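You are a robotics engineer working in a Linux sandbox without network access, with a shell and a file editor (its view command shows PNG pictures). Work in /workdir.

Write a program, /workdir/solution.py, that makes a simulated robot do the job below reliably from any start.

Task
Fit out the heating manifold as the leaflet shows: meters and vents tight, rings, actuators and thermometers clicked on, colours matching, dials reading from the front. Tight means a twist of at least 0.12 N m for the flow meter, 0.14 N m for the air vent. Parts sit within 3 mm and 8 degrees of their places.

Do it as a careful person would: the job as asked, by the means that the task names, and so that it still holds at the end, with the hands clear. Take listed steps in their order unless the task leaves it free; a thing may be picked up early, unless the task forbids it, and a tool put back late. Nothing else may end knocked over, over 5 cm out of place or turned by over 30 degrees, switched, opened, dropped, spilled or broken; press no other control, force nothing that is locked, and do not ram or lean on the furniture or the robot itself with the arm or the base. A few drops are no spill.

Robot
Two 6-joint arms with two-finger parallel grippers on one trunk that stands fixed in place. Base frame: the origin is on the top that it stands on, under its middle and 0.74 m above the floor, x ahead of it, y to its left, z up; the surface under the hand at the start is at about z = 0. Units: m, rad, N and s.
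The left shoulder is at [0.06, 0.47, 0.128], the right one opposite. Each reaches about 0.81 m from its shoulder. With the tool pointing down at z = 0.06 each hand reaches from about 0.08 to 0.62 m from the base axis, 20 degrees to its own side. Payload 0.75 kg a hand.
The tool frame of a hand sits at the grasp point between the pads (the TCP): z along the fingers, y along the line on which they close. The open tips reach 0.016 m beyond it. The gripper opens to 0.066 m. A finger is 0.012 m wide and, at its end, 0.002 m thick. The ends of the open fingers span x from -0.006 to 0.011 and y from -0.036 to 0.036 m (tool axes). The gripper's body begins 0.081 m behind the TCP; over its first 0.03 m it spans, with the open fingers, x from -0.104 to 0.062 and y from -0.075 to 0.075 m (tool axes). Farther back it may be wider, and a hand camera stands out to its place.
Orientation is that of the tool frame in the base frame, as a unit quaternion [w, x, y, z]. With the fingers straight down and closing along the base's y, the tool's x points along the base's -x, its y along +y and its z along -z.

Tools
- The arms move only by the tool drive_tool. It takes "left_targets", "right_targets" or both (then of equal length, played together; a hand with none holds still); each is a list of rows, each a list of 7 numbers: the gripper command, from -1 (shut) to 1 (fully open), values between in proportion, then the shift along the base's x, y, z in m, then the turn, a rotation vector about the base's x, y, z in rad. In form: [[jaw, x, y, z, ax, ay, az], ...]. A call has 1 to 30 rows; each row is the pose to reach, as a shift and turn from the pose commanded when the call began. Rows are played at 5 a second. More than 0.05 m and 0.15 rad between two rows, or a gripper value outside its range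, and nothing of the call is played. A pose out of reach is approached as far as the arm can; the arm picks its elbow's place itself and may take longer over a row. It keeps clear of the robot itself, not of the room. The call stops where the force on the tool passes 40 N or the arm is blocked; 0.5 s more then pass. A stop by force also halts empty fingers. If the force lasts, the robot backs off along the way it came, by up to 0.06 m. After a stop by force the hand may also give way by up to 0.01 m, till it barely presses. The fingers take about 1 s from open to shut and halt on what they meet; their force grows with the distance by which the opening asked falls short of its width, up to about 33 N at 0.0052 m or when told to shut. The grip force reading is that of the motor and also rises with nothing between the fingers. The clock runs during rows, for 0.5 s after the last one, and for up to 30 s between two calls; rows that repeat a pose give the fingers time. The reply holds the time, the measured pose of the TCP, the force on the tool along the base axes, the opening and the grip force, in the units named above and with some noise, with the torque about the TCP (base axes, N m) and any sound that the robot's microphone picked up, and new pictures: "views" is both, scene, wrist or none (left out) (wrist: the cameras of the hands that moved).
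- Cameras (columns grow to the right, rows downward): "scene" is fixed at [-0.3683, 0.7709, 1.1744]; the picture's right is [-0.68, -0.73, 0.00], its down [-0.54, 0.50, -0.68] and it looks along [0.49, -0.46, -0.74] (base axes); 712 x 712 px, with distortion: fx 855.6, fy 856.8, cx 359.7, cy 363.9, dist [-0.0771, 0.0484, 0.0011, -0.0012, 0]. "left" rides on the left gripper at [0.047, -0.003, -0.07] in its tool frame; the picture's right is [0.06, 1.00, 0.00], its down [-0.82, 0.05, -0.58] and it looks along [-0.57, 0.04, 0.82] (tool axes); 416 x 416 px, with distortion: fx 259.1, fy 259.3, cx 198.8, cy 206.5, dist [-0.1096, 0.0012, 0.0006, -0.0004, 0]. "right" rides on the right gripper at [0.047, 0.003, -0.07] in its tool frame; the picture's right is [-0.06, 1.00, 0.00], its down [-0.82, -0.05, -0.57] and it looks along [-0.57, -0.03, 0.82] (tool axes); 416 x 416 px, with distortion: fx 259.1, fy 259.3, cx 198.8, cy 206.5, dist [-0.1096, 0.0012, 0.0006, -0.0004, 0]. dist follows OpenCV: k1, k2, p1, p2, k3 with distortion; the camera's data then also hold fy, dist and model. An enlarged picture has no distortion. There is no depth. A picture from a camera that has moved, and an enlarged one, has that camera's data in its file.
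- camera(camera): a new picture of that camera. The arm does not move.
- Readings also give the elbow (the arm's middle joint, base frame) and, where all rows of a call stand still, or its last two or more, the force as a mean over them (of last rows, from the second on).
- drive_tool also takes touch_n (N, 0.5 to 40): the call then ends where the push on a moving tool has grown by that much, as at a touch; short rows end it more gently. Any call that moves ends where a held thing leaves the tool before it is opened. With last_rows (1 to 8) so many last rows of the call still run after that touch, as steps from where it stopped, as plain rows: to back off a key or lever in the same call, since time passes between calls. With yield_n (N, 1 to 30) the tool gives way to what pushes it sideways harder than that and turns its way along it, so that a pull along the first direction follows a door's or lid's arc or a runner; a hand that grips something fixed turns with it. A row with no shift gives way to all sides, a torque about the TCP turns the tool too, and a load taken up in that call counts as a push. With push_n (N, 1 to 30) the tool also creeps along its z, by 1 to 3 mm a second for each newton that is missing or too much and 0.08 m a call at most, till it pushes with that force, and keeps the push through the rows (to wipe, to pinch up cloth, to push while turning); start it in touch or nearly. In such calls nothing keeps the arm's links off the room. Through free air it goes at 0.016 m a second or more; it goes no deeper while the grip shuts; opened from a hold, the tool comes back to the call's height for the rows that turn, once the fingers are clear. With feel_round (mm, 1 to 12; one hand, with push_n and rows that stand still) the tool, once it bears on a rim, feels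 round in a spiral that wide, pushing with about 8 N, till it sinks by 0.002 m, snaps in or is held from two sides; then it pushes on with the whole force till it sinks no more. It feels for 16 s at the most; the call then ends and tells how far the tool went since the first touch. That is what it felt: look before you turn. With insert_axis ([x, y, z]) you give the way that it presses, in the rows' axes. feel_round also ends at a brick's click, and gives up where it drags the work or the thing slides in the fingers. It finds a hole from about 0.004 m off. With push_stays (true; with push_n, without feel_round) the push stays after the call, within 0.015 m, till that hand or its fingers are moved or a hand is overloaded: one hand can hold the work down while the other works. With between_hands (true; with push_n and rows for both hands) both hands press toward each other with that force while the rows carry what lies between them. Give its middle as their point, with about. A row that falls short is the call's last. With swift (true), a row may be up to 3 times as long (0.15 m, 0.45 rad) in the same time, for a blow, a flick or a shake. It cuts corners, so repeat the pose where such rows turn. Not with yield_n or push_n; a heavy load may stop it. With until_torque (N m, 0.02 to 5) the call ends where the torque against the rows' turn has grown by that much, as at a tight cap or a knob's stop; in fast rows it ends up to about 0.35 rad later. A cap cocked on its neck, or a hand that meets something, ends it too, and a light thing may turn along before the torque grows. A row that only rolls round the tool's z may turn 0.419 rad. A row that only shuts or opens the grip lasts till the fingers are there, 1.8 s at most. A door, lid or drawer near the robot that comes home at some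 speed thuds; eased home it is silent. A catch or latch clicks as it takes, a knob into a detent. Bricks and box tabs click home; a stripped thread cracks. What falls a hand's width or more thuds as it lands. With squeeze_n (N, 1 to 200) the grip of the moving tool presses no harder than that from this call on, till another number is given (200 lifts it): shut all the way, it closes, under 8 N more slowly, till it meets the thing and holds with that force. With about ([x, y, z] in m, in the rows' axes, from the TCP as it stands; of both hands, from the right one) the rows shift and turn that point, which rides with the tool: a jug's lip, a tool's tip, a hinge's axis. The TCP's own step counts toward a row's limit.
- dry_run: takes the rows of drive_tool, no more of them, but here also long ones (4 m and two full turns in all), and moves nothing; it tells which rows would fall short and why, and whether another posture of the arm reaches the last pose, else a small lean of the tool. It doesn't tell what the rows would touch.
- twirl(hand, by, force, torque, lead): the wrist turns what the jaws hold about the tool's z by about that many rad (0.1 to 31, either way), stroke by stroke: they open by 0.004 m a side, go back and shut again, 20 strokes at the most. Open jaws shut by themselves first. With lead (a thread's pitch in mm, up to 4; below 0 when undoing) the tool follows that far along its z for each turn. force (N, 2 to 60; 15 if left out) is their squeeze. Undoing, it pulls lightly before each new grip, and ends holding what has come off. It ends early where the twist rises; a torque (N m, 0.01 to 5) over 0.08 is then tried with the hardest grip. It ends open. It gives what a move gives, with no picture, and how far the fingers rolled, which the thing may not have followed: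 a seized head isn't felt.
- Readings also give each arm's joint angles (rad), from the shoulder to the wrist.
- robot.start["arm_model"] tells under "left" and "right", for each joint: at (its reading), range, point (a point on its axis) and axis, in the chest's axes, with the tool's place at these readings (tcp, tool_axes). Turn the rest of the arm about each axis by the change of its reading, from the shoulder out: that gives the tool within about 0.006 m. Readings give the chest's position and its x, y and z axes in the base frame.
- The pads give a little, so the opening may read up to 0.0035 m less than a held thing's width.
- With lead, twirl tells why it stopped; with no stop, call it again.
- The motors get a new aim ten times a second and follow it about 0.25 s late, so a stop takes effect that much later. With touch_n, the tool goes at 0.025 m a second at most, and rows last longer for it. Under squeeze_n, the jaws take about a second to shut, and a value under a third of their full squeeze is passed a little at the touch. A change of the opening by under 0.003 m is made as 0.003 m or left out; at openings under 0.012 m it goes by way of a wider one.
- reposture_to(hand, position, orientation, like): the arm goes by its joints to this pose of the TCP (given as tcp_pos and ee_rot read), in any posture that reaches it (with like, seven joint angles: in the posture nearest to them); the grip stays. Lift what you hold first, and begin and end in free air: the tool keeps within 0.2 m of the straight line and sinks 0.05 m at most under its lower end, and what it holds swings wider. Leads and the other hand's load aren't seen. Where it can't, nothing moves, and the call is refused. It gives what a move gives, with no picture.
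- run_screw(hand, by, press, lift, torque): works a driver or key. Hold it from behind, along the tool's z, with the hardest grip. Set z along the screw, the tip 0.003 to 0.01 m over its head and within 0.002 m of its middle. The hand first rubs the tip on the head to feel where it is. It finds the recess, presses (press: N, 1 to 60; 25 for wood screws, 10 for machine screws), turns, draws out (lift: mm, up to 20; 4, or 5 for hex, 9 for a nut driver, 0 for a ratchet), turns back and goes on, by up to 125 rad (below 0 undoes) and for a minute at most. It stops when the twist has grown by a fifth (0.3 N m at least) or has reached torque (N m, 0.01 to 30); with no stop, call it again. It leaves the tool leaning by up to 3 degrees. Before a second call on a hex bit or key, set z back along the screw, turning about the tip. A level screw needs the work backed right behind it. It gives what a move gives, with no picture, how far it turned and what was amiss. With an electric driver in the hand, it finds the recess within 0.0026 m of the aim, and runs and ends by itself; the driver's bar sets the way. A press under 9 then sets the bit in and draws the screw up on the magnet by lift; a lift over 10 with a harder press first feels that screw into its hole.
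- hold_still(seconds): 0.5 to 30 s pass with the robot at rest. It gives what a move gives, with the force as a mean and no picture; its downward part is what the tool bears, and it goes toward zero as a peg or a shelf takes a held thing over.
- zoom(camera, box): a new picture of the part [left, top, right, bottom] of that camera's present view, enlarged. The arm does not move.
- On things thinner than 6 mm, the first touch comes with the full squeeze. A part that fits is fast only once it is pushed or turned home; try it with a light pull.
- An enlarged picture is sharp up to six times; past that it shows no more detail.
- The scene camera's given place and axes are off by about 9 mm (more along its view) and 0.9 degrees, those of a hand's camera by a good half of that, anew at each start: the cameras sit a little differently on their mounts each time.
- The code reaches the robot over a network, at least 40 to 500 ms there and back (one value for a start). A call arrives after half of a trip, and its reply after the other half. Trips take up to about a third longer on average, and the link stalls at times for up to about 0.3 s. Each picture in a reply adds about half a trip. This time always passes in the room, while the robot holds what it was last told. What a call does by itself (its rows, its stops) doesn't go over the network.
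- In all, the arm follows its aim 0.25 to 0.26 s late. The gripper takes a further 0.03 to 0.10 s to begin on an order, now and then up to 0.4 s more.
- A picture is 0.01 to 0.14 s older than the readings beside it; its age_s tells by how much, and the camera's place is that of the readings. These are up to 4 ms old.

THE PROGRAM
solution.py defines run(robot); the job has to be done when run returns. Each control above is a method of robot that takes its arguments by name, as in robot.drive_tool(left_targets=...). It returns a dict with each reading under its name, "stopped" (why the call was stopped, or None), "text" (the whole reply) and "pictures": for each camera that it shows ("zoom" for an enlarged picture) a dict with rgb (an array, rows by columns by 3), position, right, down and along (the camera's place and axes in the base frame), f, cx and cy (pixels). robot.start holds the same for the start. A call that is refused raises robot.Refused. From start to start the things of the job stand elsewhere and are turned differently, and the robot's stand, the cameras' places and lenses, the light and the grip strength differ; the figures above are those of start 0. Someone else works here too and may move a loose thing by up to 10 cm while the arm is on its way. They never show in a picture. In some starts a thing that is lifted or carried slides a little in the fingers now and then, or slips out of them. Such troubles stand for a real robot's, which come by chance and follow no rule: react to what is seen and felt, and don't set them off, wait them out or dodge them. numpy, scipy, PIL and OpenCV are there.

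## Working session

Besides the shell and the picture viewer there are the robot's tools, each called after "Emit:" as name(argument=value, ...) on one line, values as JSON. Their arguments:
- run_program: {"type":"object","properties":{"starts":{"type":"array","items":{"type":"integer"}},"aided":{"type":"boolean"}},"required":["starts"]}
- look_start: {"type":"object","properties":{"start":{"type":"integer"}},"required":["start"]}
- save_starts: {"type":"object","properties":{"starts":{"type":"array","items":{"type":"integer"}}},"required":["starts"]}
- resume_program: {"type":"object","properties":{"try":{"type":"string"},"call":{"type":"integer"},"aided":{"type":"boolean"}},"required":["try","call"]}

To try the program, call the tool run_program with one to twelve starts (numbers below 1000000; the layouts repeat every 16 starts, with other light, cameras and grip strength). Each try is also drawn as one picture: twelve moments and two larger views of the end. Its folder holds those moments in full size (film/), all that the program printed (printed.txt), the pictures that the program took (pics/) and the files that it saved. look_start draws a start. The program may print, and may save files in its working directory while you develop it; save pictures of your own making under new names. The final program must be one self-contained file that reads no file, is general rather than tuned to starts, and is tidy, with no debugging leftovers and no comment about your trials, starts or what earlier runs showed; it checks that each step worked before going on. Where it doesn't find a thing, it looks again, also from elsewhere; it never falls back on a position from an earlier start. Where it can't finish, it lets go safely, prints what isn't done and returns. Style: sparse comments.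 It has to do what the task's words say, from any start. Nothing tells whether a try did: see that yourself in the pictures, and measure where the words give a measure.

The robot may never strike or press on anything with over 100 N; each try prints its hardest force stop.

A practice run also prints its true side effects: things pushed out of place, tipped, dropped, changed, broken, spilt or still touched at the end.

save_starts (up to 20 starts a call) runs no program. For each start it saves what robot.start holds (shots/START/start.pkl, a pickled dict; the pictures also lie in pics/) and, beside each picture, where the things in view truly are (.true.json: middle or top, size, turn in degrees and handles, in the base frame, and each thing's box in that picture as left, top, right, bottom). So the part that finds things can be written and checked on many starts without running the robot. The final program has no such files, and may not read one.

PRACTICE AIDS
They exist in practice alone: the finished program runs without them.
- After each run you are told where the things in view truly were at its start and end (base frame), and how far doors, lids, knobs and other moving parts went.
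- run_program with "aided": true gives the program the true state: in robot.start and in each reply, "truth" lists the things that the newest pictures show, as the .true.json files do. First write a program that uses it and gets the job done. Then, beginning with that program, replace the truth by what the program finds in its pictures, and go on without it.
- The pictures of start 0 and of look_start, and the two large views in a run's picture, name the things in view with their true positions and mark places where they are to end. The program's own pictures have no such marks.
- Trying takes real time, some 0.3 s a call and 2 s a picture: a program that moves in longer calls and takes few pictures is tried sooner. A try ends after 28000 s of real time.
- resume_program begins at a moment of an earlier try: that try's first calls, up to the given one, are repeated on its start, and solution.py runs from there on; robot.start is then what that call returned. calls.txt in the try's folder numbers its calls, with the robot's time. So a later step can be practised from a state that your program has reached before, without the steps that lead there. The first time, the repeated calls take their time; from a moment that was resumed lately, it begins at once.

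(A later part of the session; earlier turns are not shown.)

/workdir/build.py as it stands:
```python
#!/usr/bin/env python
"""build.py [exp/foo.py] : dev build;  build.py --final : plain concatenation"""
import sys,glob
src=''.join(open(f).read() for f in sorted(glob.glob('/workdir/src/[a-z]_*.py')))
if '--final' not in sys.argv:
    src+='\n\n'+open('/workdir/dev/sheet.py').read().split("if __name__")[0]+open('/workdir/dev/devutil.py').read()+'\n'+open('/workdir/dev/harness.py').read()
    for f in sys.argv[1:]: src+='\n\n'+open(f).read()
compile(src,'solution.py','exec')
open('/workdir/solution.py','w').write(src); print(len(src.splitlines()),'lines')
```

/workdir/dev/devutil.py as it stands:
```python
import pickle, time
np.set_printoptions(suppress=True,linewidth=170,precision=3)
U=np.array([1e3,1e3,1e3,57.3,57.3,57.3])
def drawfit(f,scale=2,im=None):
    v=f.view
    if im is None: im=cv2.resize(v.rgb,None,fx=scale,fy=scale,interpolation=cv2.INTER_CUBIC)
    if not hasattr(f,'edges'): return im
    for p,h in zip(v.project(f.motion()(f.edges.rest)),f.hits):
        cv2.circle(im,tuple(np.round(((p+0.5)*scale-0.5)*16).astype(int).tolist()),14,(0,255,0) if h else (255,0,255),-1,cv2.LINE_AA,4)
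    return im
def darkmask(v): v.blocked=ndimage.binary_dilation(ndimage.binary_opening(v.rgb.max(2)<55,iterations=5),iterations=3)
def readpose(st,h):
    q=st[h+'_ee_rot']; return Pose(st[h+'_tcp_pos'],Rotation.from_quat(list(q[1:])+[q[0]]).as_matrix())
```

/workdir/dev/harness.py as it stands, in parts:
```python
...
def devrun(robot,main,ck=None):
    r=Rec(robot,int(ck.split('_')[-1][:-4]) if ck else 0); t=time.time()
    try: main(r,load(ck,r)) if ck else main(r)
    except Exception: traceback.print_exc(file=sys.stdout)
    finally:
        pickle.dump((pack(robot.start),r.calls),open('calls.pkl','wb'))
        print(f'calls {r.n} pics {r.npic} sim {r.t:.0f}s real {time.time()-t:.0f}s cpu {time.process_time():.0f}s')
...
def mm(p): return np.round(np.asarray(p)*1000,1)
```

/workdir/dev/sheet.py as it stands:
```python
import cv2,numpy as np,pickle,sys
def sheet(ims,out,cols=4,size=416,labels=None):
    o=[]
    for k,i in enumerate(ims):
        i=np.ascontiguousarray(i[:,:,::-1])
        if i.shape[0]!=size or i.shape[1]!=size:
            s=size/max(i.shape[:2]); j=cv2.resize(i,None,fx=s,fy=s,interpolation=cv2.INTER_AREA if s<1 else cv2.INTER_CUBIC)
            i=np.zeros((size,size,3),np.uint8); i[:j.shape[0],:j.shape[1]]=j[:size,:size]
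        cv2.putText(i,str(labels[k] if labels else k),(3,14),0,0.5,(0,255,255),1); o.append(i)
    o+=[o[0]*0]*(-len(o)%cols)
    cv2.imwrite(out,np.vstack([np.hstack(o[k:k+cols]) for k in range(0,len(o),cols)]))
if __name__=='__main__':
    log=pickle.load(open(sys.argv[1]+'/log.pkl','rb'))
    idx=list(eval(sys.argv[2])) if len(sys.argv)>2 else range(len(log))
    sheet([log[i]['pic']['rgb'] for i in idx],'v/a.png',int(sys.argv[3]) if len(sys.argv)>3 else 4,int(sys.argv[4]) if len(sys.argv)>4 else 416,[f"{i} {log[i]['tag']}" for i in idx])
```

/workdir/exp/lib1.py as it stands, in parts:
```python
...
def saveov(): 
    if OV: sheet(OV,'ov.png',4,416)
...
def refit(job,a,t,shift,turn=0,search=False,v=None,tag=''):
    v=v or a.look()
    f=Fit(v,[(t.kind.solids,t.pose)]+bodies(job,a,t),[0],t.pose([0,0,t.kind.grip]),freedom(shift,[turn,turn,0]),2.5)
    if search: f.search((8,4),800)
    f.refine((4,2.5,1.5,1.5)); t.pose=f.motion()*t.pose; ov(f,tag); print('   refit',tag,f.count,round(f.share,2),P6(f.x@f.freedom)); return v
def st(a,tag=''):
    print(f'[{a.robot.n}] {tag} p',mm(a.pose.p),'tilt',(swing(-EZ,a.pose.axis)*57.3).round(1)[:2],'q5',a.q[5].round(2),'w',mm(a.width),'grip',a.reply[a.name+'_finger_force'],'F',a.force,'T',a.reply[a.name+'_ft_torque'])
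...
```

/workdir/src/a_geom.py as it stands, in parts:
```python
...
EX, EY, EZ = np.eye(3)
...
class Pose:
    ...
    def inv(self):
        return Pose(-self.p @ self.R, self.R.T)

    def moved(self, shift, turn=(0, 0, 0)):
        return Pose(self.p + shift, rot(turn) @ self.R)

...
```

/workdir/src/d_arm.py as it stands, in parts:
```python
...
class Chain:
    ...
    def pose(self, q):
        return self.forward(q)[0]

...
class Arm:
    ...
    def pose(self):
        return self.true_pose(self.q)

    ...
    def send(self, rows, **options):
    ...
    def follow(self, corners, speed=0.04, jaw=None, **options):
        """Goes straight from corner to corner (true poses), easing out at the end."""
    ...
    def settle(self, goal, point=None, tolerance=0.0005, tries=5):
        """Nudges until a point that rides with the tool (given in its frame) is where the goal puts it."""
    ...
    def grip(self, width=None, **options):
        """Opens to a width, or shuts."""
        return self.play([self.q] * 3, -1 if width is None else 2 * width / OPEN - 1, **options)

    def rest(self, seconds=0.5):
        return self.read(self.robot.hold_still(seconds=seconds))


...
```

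View /workdir/v/a.png

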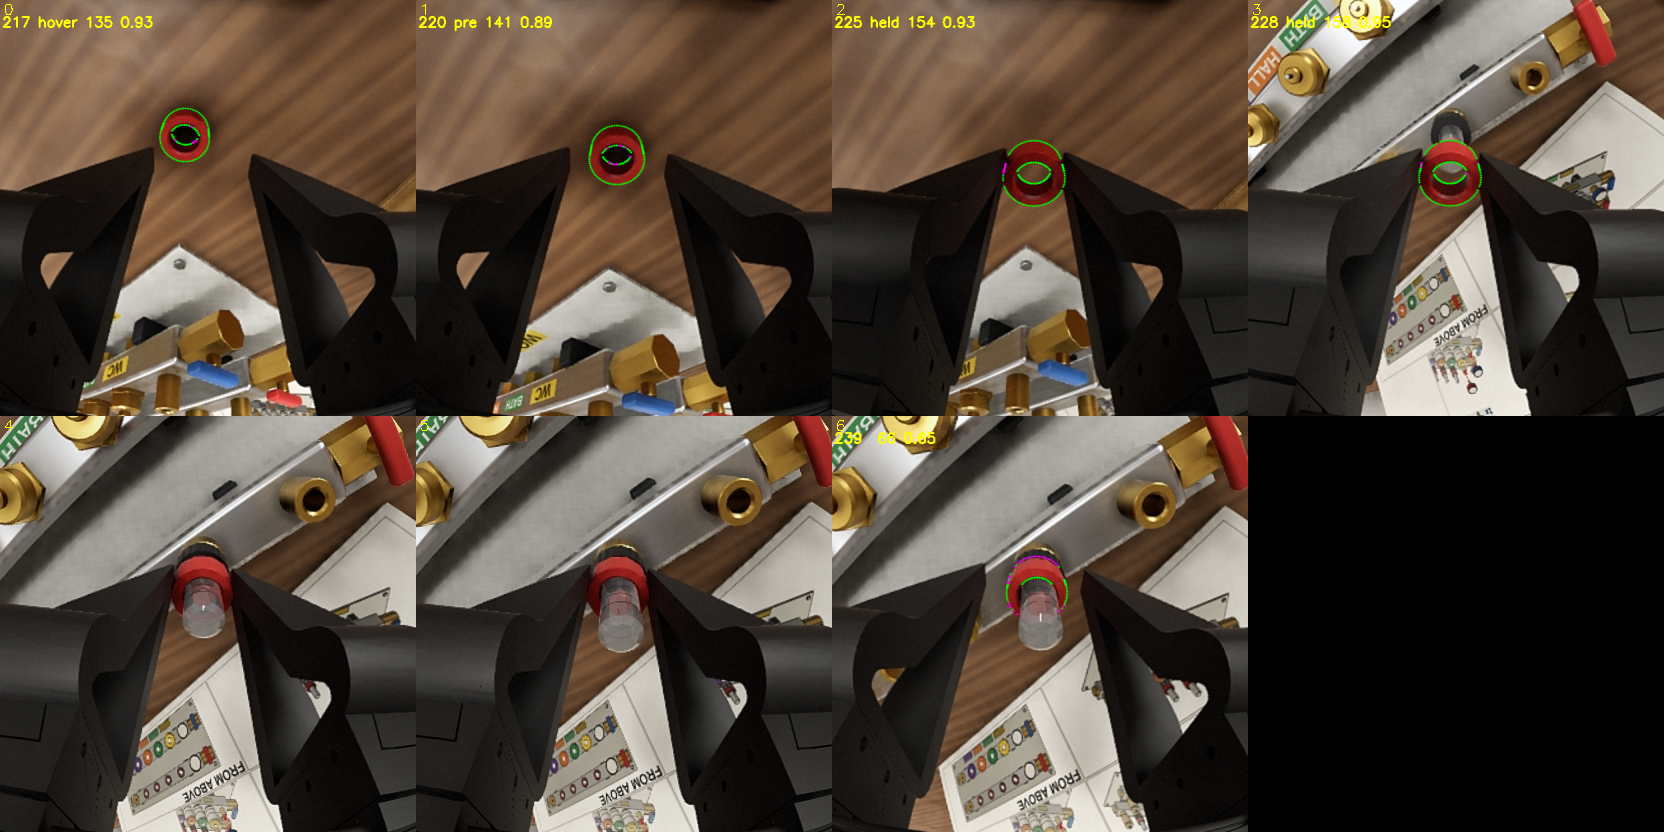

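```bash
cd /workdir && cat > exp/e9.py <<'EOF'
def main(r,job):
    a=job.arms['left']; m=job.things[0]; t=job.things[11]; site=m.pose([0,0,.024])
    def rel(tag): st(a,tag); print('   base-site',mm((a.pose*t.hold).p-site),'t',r.t, [k for k in a.reply if not k.startswith(('left','right','chest'))])
    try:
        for f in (1,6,14,30):
            a.send([np.zeros(6)]*10,push_n=f); rel(f'push {f}'); 
            if f>1: a.send([np.zeros(6)]*6,push_n=1); rel('unload')
            g=a.pose; a.grip(squeeze_n=2); a.follow([g.moved(EZ*.006)],0.004); rel('pull'); a.rest()
            t.pose=Pose(site+EZ*.002); refit(job,a,t,[.001,.001,.004],tag=str(f)); print('   collar at',mm(t.pose.p-site))
            if t.pose.p[2]-site[2]<.002: a.grip(0.035); a.follow([g],0.004); a.settle(g,tolerance=.001)
            a.grip(squeeze_n=200)
    finally: saveov()
def run(robot): devrun(robot,main,'/workdir/runs/013_start0/ck_231.pkl')
EOF
python build.py exp/lib1.py exp/e9.py
```

```text
1034 lines
```

Emit:
resume_program(try="runs/013_start0", call=231)

```text
start 0: the program ran to its end; ended at 430 s after 37 calls; force stops 0; side effects: wr meter3 is still touched; wr collar3 is still touched; picture: runs/014_start0/film.png
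truly, at the start (base frame, m): lock collar middle [0.21, 0.491, 0.006], turned 7.0 degrees; lock collar middle [0.506, 0.5, 0.006], turned 38.0 degrees; lock collar middle [0.073, 0.188, 0.006], turned 140.0 degrees; lock collar middle [0.163, 0.338, 0.006], turned -123.0 degrees; flow meter middle [0.337, 0.561, 0.05], turned -77.0 degrees; valve adapter ring middle [0.129, -0.108, 0.006], turned -89.0 degrees; yellow actuator middle [0.168, -0.322, 0.021], turned -29.0 degrees; flow meter middle [0.349, 0.509, 0.05], turned -77.0 degrees; valve adapter ring middle [0.177, -0.246, 0.006], turned -111.0 degrees; green actuator middle [0.405, -0.174, 0.026], turned -85.0 degrees; flow meter middle [0.36, 0.457, 0.05], turned -77.0 degrees; valve adapter ring middle [0.328, -0.179, 0.006], turned -124.0 degrees; orange actuator middle [0.446, -0.318, 0.026], turned -118.0 degrees; flow meter middle [0.372, 0.406, 0.05], turned -77.0 degrees; valve adapter ring middle [0.25, -0.255, 0.006], turned -63.0 degrees; purple actuator middle [0.47, -0.181, 0.026], turned -75.0 degrees
truly, at the end (base frame, m): lock collar middle [0.21, 0.491, 0.006], turned 7.0 degrees; lock collar middle [0.506, 0.5, 0.006], turned 38.0 degrees; lock collar middle [0.073, 0.188, 0.006], turned 140.0 degrees; lock collar middle [0.355, 0.148, 0.091], turned -113.0 degrees; flow meter middle [0.337, 0.561, 0.05], turned -77.0 degrees; valve adapter ring middle [0.129, -0.108, 0.006], turned -89.0 degrees; yellow actuator middle [0.168, -0.322, 0.021], turned -29.0 degrees; flow meter middle [0.348, 0.509, 0.05], turned -77.0 degrees; valve adapter ring middle [0.177, -0.246, 0.006], turned -111.0 degrees; green actuator middle [0.405, -0.174, 0.026], turned -85.0 degrees; flow meter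 middle [0.36, 0.457, 0.05], turned -77.0 degrees; valve adapter ring middle [0.328, -0.179, 0.006], turned -124.0 degrees; orange actuator middle [0.446, -0.318, 0.026], turned -118.0 degrees; flow meter middle [0.355, 0.148, 0.092], turned -113.0 degrees; valve adapter ring middle [0.25, -0.255, 0.006], turned -63.0 degrees; purple actuator middle [0.47, -0.181, 0.026], turned -75.0 degrees
[232] push 1 p [374.9 129.4 106.4] tilt [2.3 3.3] q5 0.13 w 23.2 grip 33.6 F [ 0.6 -0.3  2.9] T [0.06, 0.11, 0.0]
   base-site [ 0.2 -0.2  2.9] t 374.9 ['stopped', 'text', 't', 'pictures']
[234] pull p [374.7 130.5 110.5] tilt [2.5 3.5] q5 0.13 w 24.0 grip 3.8 F [ 0.3  1.  -5.2] T [-0.09, -0.06, -0.03]
   base-site [-0.   1.1  7. ] t 378.0 ['stopped', 'text', 't', 'pictures']
   refit 1 89 0.82 [0.2 0.6 5.8 0.  0.  0. ]
   collar at [0.2 0.6 7.8]
[238] push 6 p [375.6 129.9 103.8] tilt [1.7 2.4] q5 0.14 w 23.2 grip 30.4 F [0.4 1.6 9.6] T [0.24, 0.09, -0.06]
   base-site [1.2 0.2 0.3] t 384.0 ['stopped', 'text', 't', 'pictures']
[239] unload p [375.6 129.9 103.9] tilt [1.7 2.4] q5 0.14 w 23.2 grip 30.9 F [-2.4  2.4  2.1] T [0.03, -0.11, -0.06]
   base-site [1.2 0.2 0.4] t 386.1 ['stopped', 'text', 't', 'pictures']
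[241] pull p [374.8 129.8 104.2] tilt [1.6 2.6] q5 0.14 w 24.0 grip 4.3 F [-2.5  3.1 -2.1] T [-0.08, -0.08, 0.04]
   base-site [0.4 0.  0.7] t 389.7 ['stopped', 'text', 't', 'pictures']
   refit 6 85 0.87 [-0.2 -0.2 -2.2  0.   0.   0. ]
   collar at [-0.2 -0.2 -0.2]
[247] push 14 p [375.4 129.  103.2] tilt [1.1 2.2] q5 0.14 w 23.2 grip 33.4 F [-2.4  3.6 15.8] T [0.22, 0.28, 0.1]
   base-site [ 1.1 -0.9 -0.3] t 398.9 ['stopped', 'text', 't', 'pictures']
[248] unload p [375.  129.6 103.5] tilt [1.5 2.4] q5 0.14 w 23.2 grip 32.7 F [-4.3  4.6  2.5] T [-0.14, -0.09, 0.11]
   base-site [ 0.6 -0.2 -0. ] t 400.9 ['stopped', 'text', 't', 'pictures']
[250] pull p [375.  129.9 105.8] tilt [1.9 2.5] q5 0.14 w 24.0 grip 4.3 F [-3.2  3.  -2.2] T [-0.16, -0.04, 0.13]
   base-site [0.6 0.2 2.3] t 404.0 ['stopped', 'text', 't', 'pictures']
   refit 14 85 0.82 [ 0.1  0.2 -1.1  0.   0.   0. ]
   collar at [0.1 0.2 0.9]
[258] push 30 p [377.  128.   99.9] tilt [0.  0.8] q5 0.13 w 23.5 grip 32.6 F [-8.6 10.2 35.2] T [0.77, 0.45, 0.12]
   base-site [ 3.2 -2.3 -3.6] t 415.9 ['stopped', 'text', 't', 'pictures']
[259] unload p [376.9 128.2 100.3] tilt [0.9 1.4] q5 0.13 w 23.5 grip 32.9 F [-5.5  6.   0.6] T [-0.06, -0.1, 0.06]
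   base-site [ 2.9 -1.9 -3.2] t 418.0 ['stopped', 'text', 't', 'pictures']
[261] pull p [376.4 128.9 101.3] tilt [1.1 1.6] q5 0.13 w 24.3 grip 4.5 F [-0.5  2.   0.1] T [0.05, -0.05, -0.12]
   base-site [ 2.3 -1.1 -2.2] t 421.1 ['stopped', 'text', 't', 'pictures']
   refit 30 82 0.75 [ 0.1  0.4 -2.9  0.   0.   0. ]
   collar at [ 0.1  0.4 -0.9]
calls 268 pics 4 sim 430s real 64s cpu 1s
```

```bash
cd /workdir && head -8 runs/014_start0/printed.txt
```

```text
[232] push 1 p [374.9 129.4 106.4] tilt [2.3 3.3] q5 0.13 w 23.2 grip 33.6 F [ 0.6 -0.3  2.9] T [0.06, 0.11, 0.0]
   base-site [ 0.2 -0.2  2.9] t 374.9 ['stopped', 'text', 't', 'pictures']
[234] pull p [374.7 130.5 110.5] tilt [2.5 3.5] q5 0.13 w 24.0 grip 3.8 F [ 0.3  1.  -5.2] T [-0.09, -0.06, -0.03]
   base-site [-0.   1.1  7. ] t 378.0 ['stopped', 'text', 't', 'pictures']
   refit 1 89 0.82 [0.2 0.6 5.8 0.  0.  0. ]
   collar at [0.2 0.6 7.8]
[238] push 6 p [375.6 129.9 103.8] tilt [1.7 2.4] q5 0.14 w 23.2 grip 30.4 F [0.4 1.6 9.6] T [0.24, 0.09, -0.06]
   base-site [1.2 0.2 0.3] t 384.0 ['stopped', 'text', 't', 'pictures']
```

```bash
cd /workdir && cat >> exp/lib1.py <<'EOF'
def profile(a,t,site,step,n,limit=30):
    out=[]
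    for k in range(n):
        a.send([np.r_[0,0,-step,0,0,0]]*2); out.append(f'{((a.pose*t.hold).p-site)[2]*1000:.1f}:{a.force[2]:.0f}')
        if a.force[2]>limit or a.reply['stopped']: break
    print('   z:F',' '.join(out)); return k+1
def pulltest(job,a,t,site,sq=2,by=.014):
    g=a.pose; a.grip(squeeze_n=sq); a.send([np.r_[0,0,by*k/4,0,0,0] for k in (1,2,3,4,4)]); st(a,'pull'); print('   rose',mm(a.pose.p-g.p)); a.lean=np.array([0,-1,-1,0,0,0.]); a.rest()
    t.pose=Pose(site+EZ*.004); refit(job,a,t,[.001,.001,.006],search=True,tag='pull'); print('   part at',mm(t.pose.p-site))
    if t.pose.p[2]-site[2]<.003: a.grip(t.kind.width+.01); a.follow([g],0.004); a.settle(g,tolerance=.001)
    else: t.hold=a.pose.inv()*t.pose
    a.grip(squeeze_n=200)
EOF
cat > exp/e9.py <<'EOF'
def main(r,job):
    a=job.arms['left']; m=job.things[0]; t=job.things[11]; site=m.pose([0,0,.024])
    try:
        for lim in (5,9,16):
            profile(a,t,site,.001,30,lim); a.send([np.zeros(6)]*6,push_n=1); pulltest(job,a,t,site)
    finally: saveov()
def run(robot): devrun(robot,main,'/workdir/runs/013_start0/ck_231.pkl')
EOF
python build.py exp/lib1.py exp/e9.py
```

```text
1040 lines
```

Emit:
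resume_program(try="runs/013_start0", call=231)

```text
start 0: the program ran to its end; ended at 461 s after 68 calls; force stops 0; side effects: wr collar3 is still touched; picture: runs/015_start0/film.png
truly, at the start (base frame, m): lock collar middle [0.21, 0.491, 0.006], turned 7.0 degrees; lock collar middle [0.506, 0.5, 0.006], turned 38.0 degrees; lock collar middle [0.073, 0.188, 0.006], turned 140.0 degrees; lock collar middle [0.163, 0.338, 0.006], turned -123.0 degrees; flow meter middle [0.337, 0.561, 0.05], turned -77.0 degrees; valve adapter ring middle [0.129, -0.108, 0.006], turned -89.0 degrees; yellow actuator middle [0.168, -0.322, 0.021], turned -29.0 degrees; flow meter middle [0.349, 0.509, 0.05], turned -77.0 degrees; valve adapter ring middle [0.177, -0.246, 0.006], turned -111.0 degrees; green actuator middle [0.405, -0.174, 0.026], turned -85.0 degrees; flow meter middle [0.36, 0.457, 0.05], turned -77.0 degrees; valve adapter ring middle [0.328, -0.179, 0.006], turned -124.0 degrees; orange actuator middle [0.446, -0.318, 0.026], turned -118.0 degrees; flow meter middle [0.372, 0.406, 0.05], turned -77.0 degrees; valve adapter ring middle [0.25, -0.255, 0.006], turned -63.0 degrees; purple actuator middle [0.47, -0.181, 0.026], turned -75.0 degrees
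truly, at the end (base frame, m): lock collar middle [0.21, 0.491, 0.006], turned 7.0 degrees; lock collar middle [0.506, 0.5, 0.006], turned 38.0 degrees; lock collar middle [0.073, 0.188, 0.006], turned 140.0 degrees; lock collar middle [0.354, 0.148, 0.097], turned -114.0 degrees; flow meter middle [0.337, 0.561, 0.05], turned -77.0 degrees; valve adapter ring middle [0.129, -0.108, 0.006], turned -89.0 degrees; yellow actuator middle [0.168, -0.322, 0.021], turned -29.0 degrees; flow meter middle [0.348, 0.509, 0.05], turned -77.0 degrees; valve adapter ring middle [0.177, -0.246, 0.006], turned -111.0 degrees; green actuator middle [0.405, -0.174, 0.026], turned -85.0 degrees; flow meter middle [0.36, 0.457, 0.05], turned -77.0 degrees; valve adapter ring middle [0.328, -0.179, 0.006], turned -124.0 degrees; orange actuator middle [0.446, -0.318, 0.026], turned -118.0 degrees; flow meter middle [0.355, 0.148, 0.092], turned -113.0 degrees; valve adapter ring middle [0.25, -0.255, 0.006], turned -63.0 degrees; purple actuator middle [0.47, -0.181, 0.026], turned -75.0 degrees
   z:F 5.4:4 4.7:3 3.6:3 3.1:2 2.0:2 1.5:2 0.6:6
[241] pull p [374.  131.  110.7] tilt [2.9 4.2] q5 0.12 w 24.0 grip 3.2 F [-2.4  2.1 -2.4] T [-0.16, -0.05, 0.03]
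   rose [-0.7  1.5  6.4]
   refit pull 76 0.73 [0.  0.8 2.4 0.  0.  0. ]
   part at [0.  0.8 6.4]
   z:F 6.4:-2 6.4:1 6.6:2 6.4:2 6.2:2 5.8:2 4.8:4 4.3:3 3.4:3 3.1:3 2.2:3 1.3:4 0.8:3 -0.2:3 -0.7:4 -0.8:7 -0.8:8 -0.8:11
[265] pull p [374.  131.1 110.4] tilt [2.9 4.2] q5 0.12 w 24.0 grip 4.2 F [-0.5  2.6 -3.6] T [-0.19, -0.1, -0.12]
   rose [-0.1  0.8  6.4]
   refit pull 79 0.81 [-0.1  0.6  1.4  0.   0.   0. ]
   part at [-0.1  0.6  5.4]
   z:F 5.9:-2 6.0:0 6.0:0 5.8:1 5.6:3 5.4:4 4.7:4 2.9:3 2.7:3 1.3:2 1.1:2 0.9:2 0.4:4 0.1:5 -0.4:4 -1.4:3 -1.8:6 -1.8:9 -1.8:11 -1.9:11 -1.9:13 -2.0:14 -2.0:15 -2.0:15 -2.1:16
[296] pull p [373.8 131.  109.7] tilt [2.8 4.1] q5 0.12 w 24.0 grip 4.3 F [-0.4  0.6 -3.8] T [-0.12, -0.06, 0.03]
   rose [-0.3  0.8  6. ]
   refit pull 83 0.86 [0.  0.3 0.6 0.  0.  0. ]
   part at [0.  0.3 4.6]
calls 299 pics 3 sim 461s real 102s cpu 1s
```

```bash
cd /workdir && ls && wc -l src/* dev/* exp/*
```

```text
build.py
dev
exp
pics
runs
shots
solution.py
src
start0
v
   233 src/a_geom.py
   191 src/b_fit.py
    79 src/c_models.py
   317 src/d_arm.py
    53 src/f_job.py
     3 dev/ba0.pkl
    24 dev/cam0.py
    32 dev/camposes13.pkl
    35 dev/camposes15.pkl
    41 dev/camposes8.pkl
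     9 dev/common.py
    13 dev/devutil.py
    52 dev/engine0.py
    57 dev/fitgen.py
    51 dev/fitgen2.py
    41 dev/fitman.py
    20 dev/fitman2.py
    58 dev/harness.py
    33 dev/hdr0.py
    22 dev/man1.py
     3 dev/manposes.pkl
    41 dev/manq.pkl
     4 dev/pics.py
    15 dev/sheet.py
    27 dev/t1.py
    22 dev/t10.py
    14 dev/t11.py
     5 dev/t12.py
    26 dev/t13.py
    22 dev/t14.py
    13 dev/t15.py
    14 dev/t16.py
    15 dev/t17.py
    63 dev/t2.py
    13 dev/t3.py
    15 dev/t4.py
    11 dev/t5.py
    34 dev/t6.py
    25 dev/t7.py
    34 dev/t8.py
    28 dev/t9.py
    23 exp/e1.py
    13 exp/e2.py
    16 exp/e3.py
    14 exp/e4.py
    12 exp/e5.py
    15 exp/e6.py
    13 exp/e7.py
    20 exp/e8.py
     7 exp/e9.py
    71 exp/lib1.py
  2012 total
```

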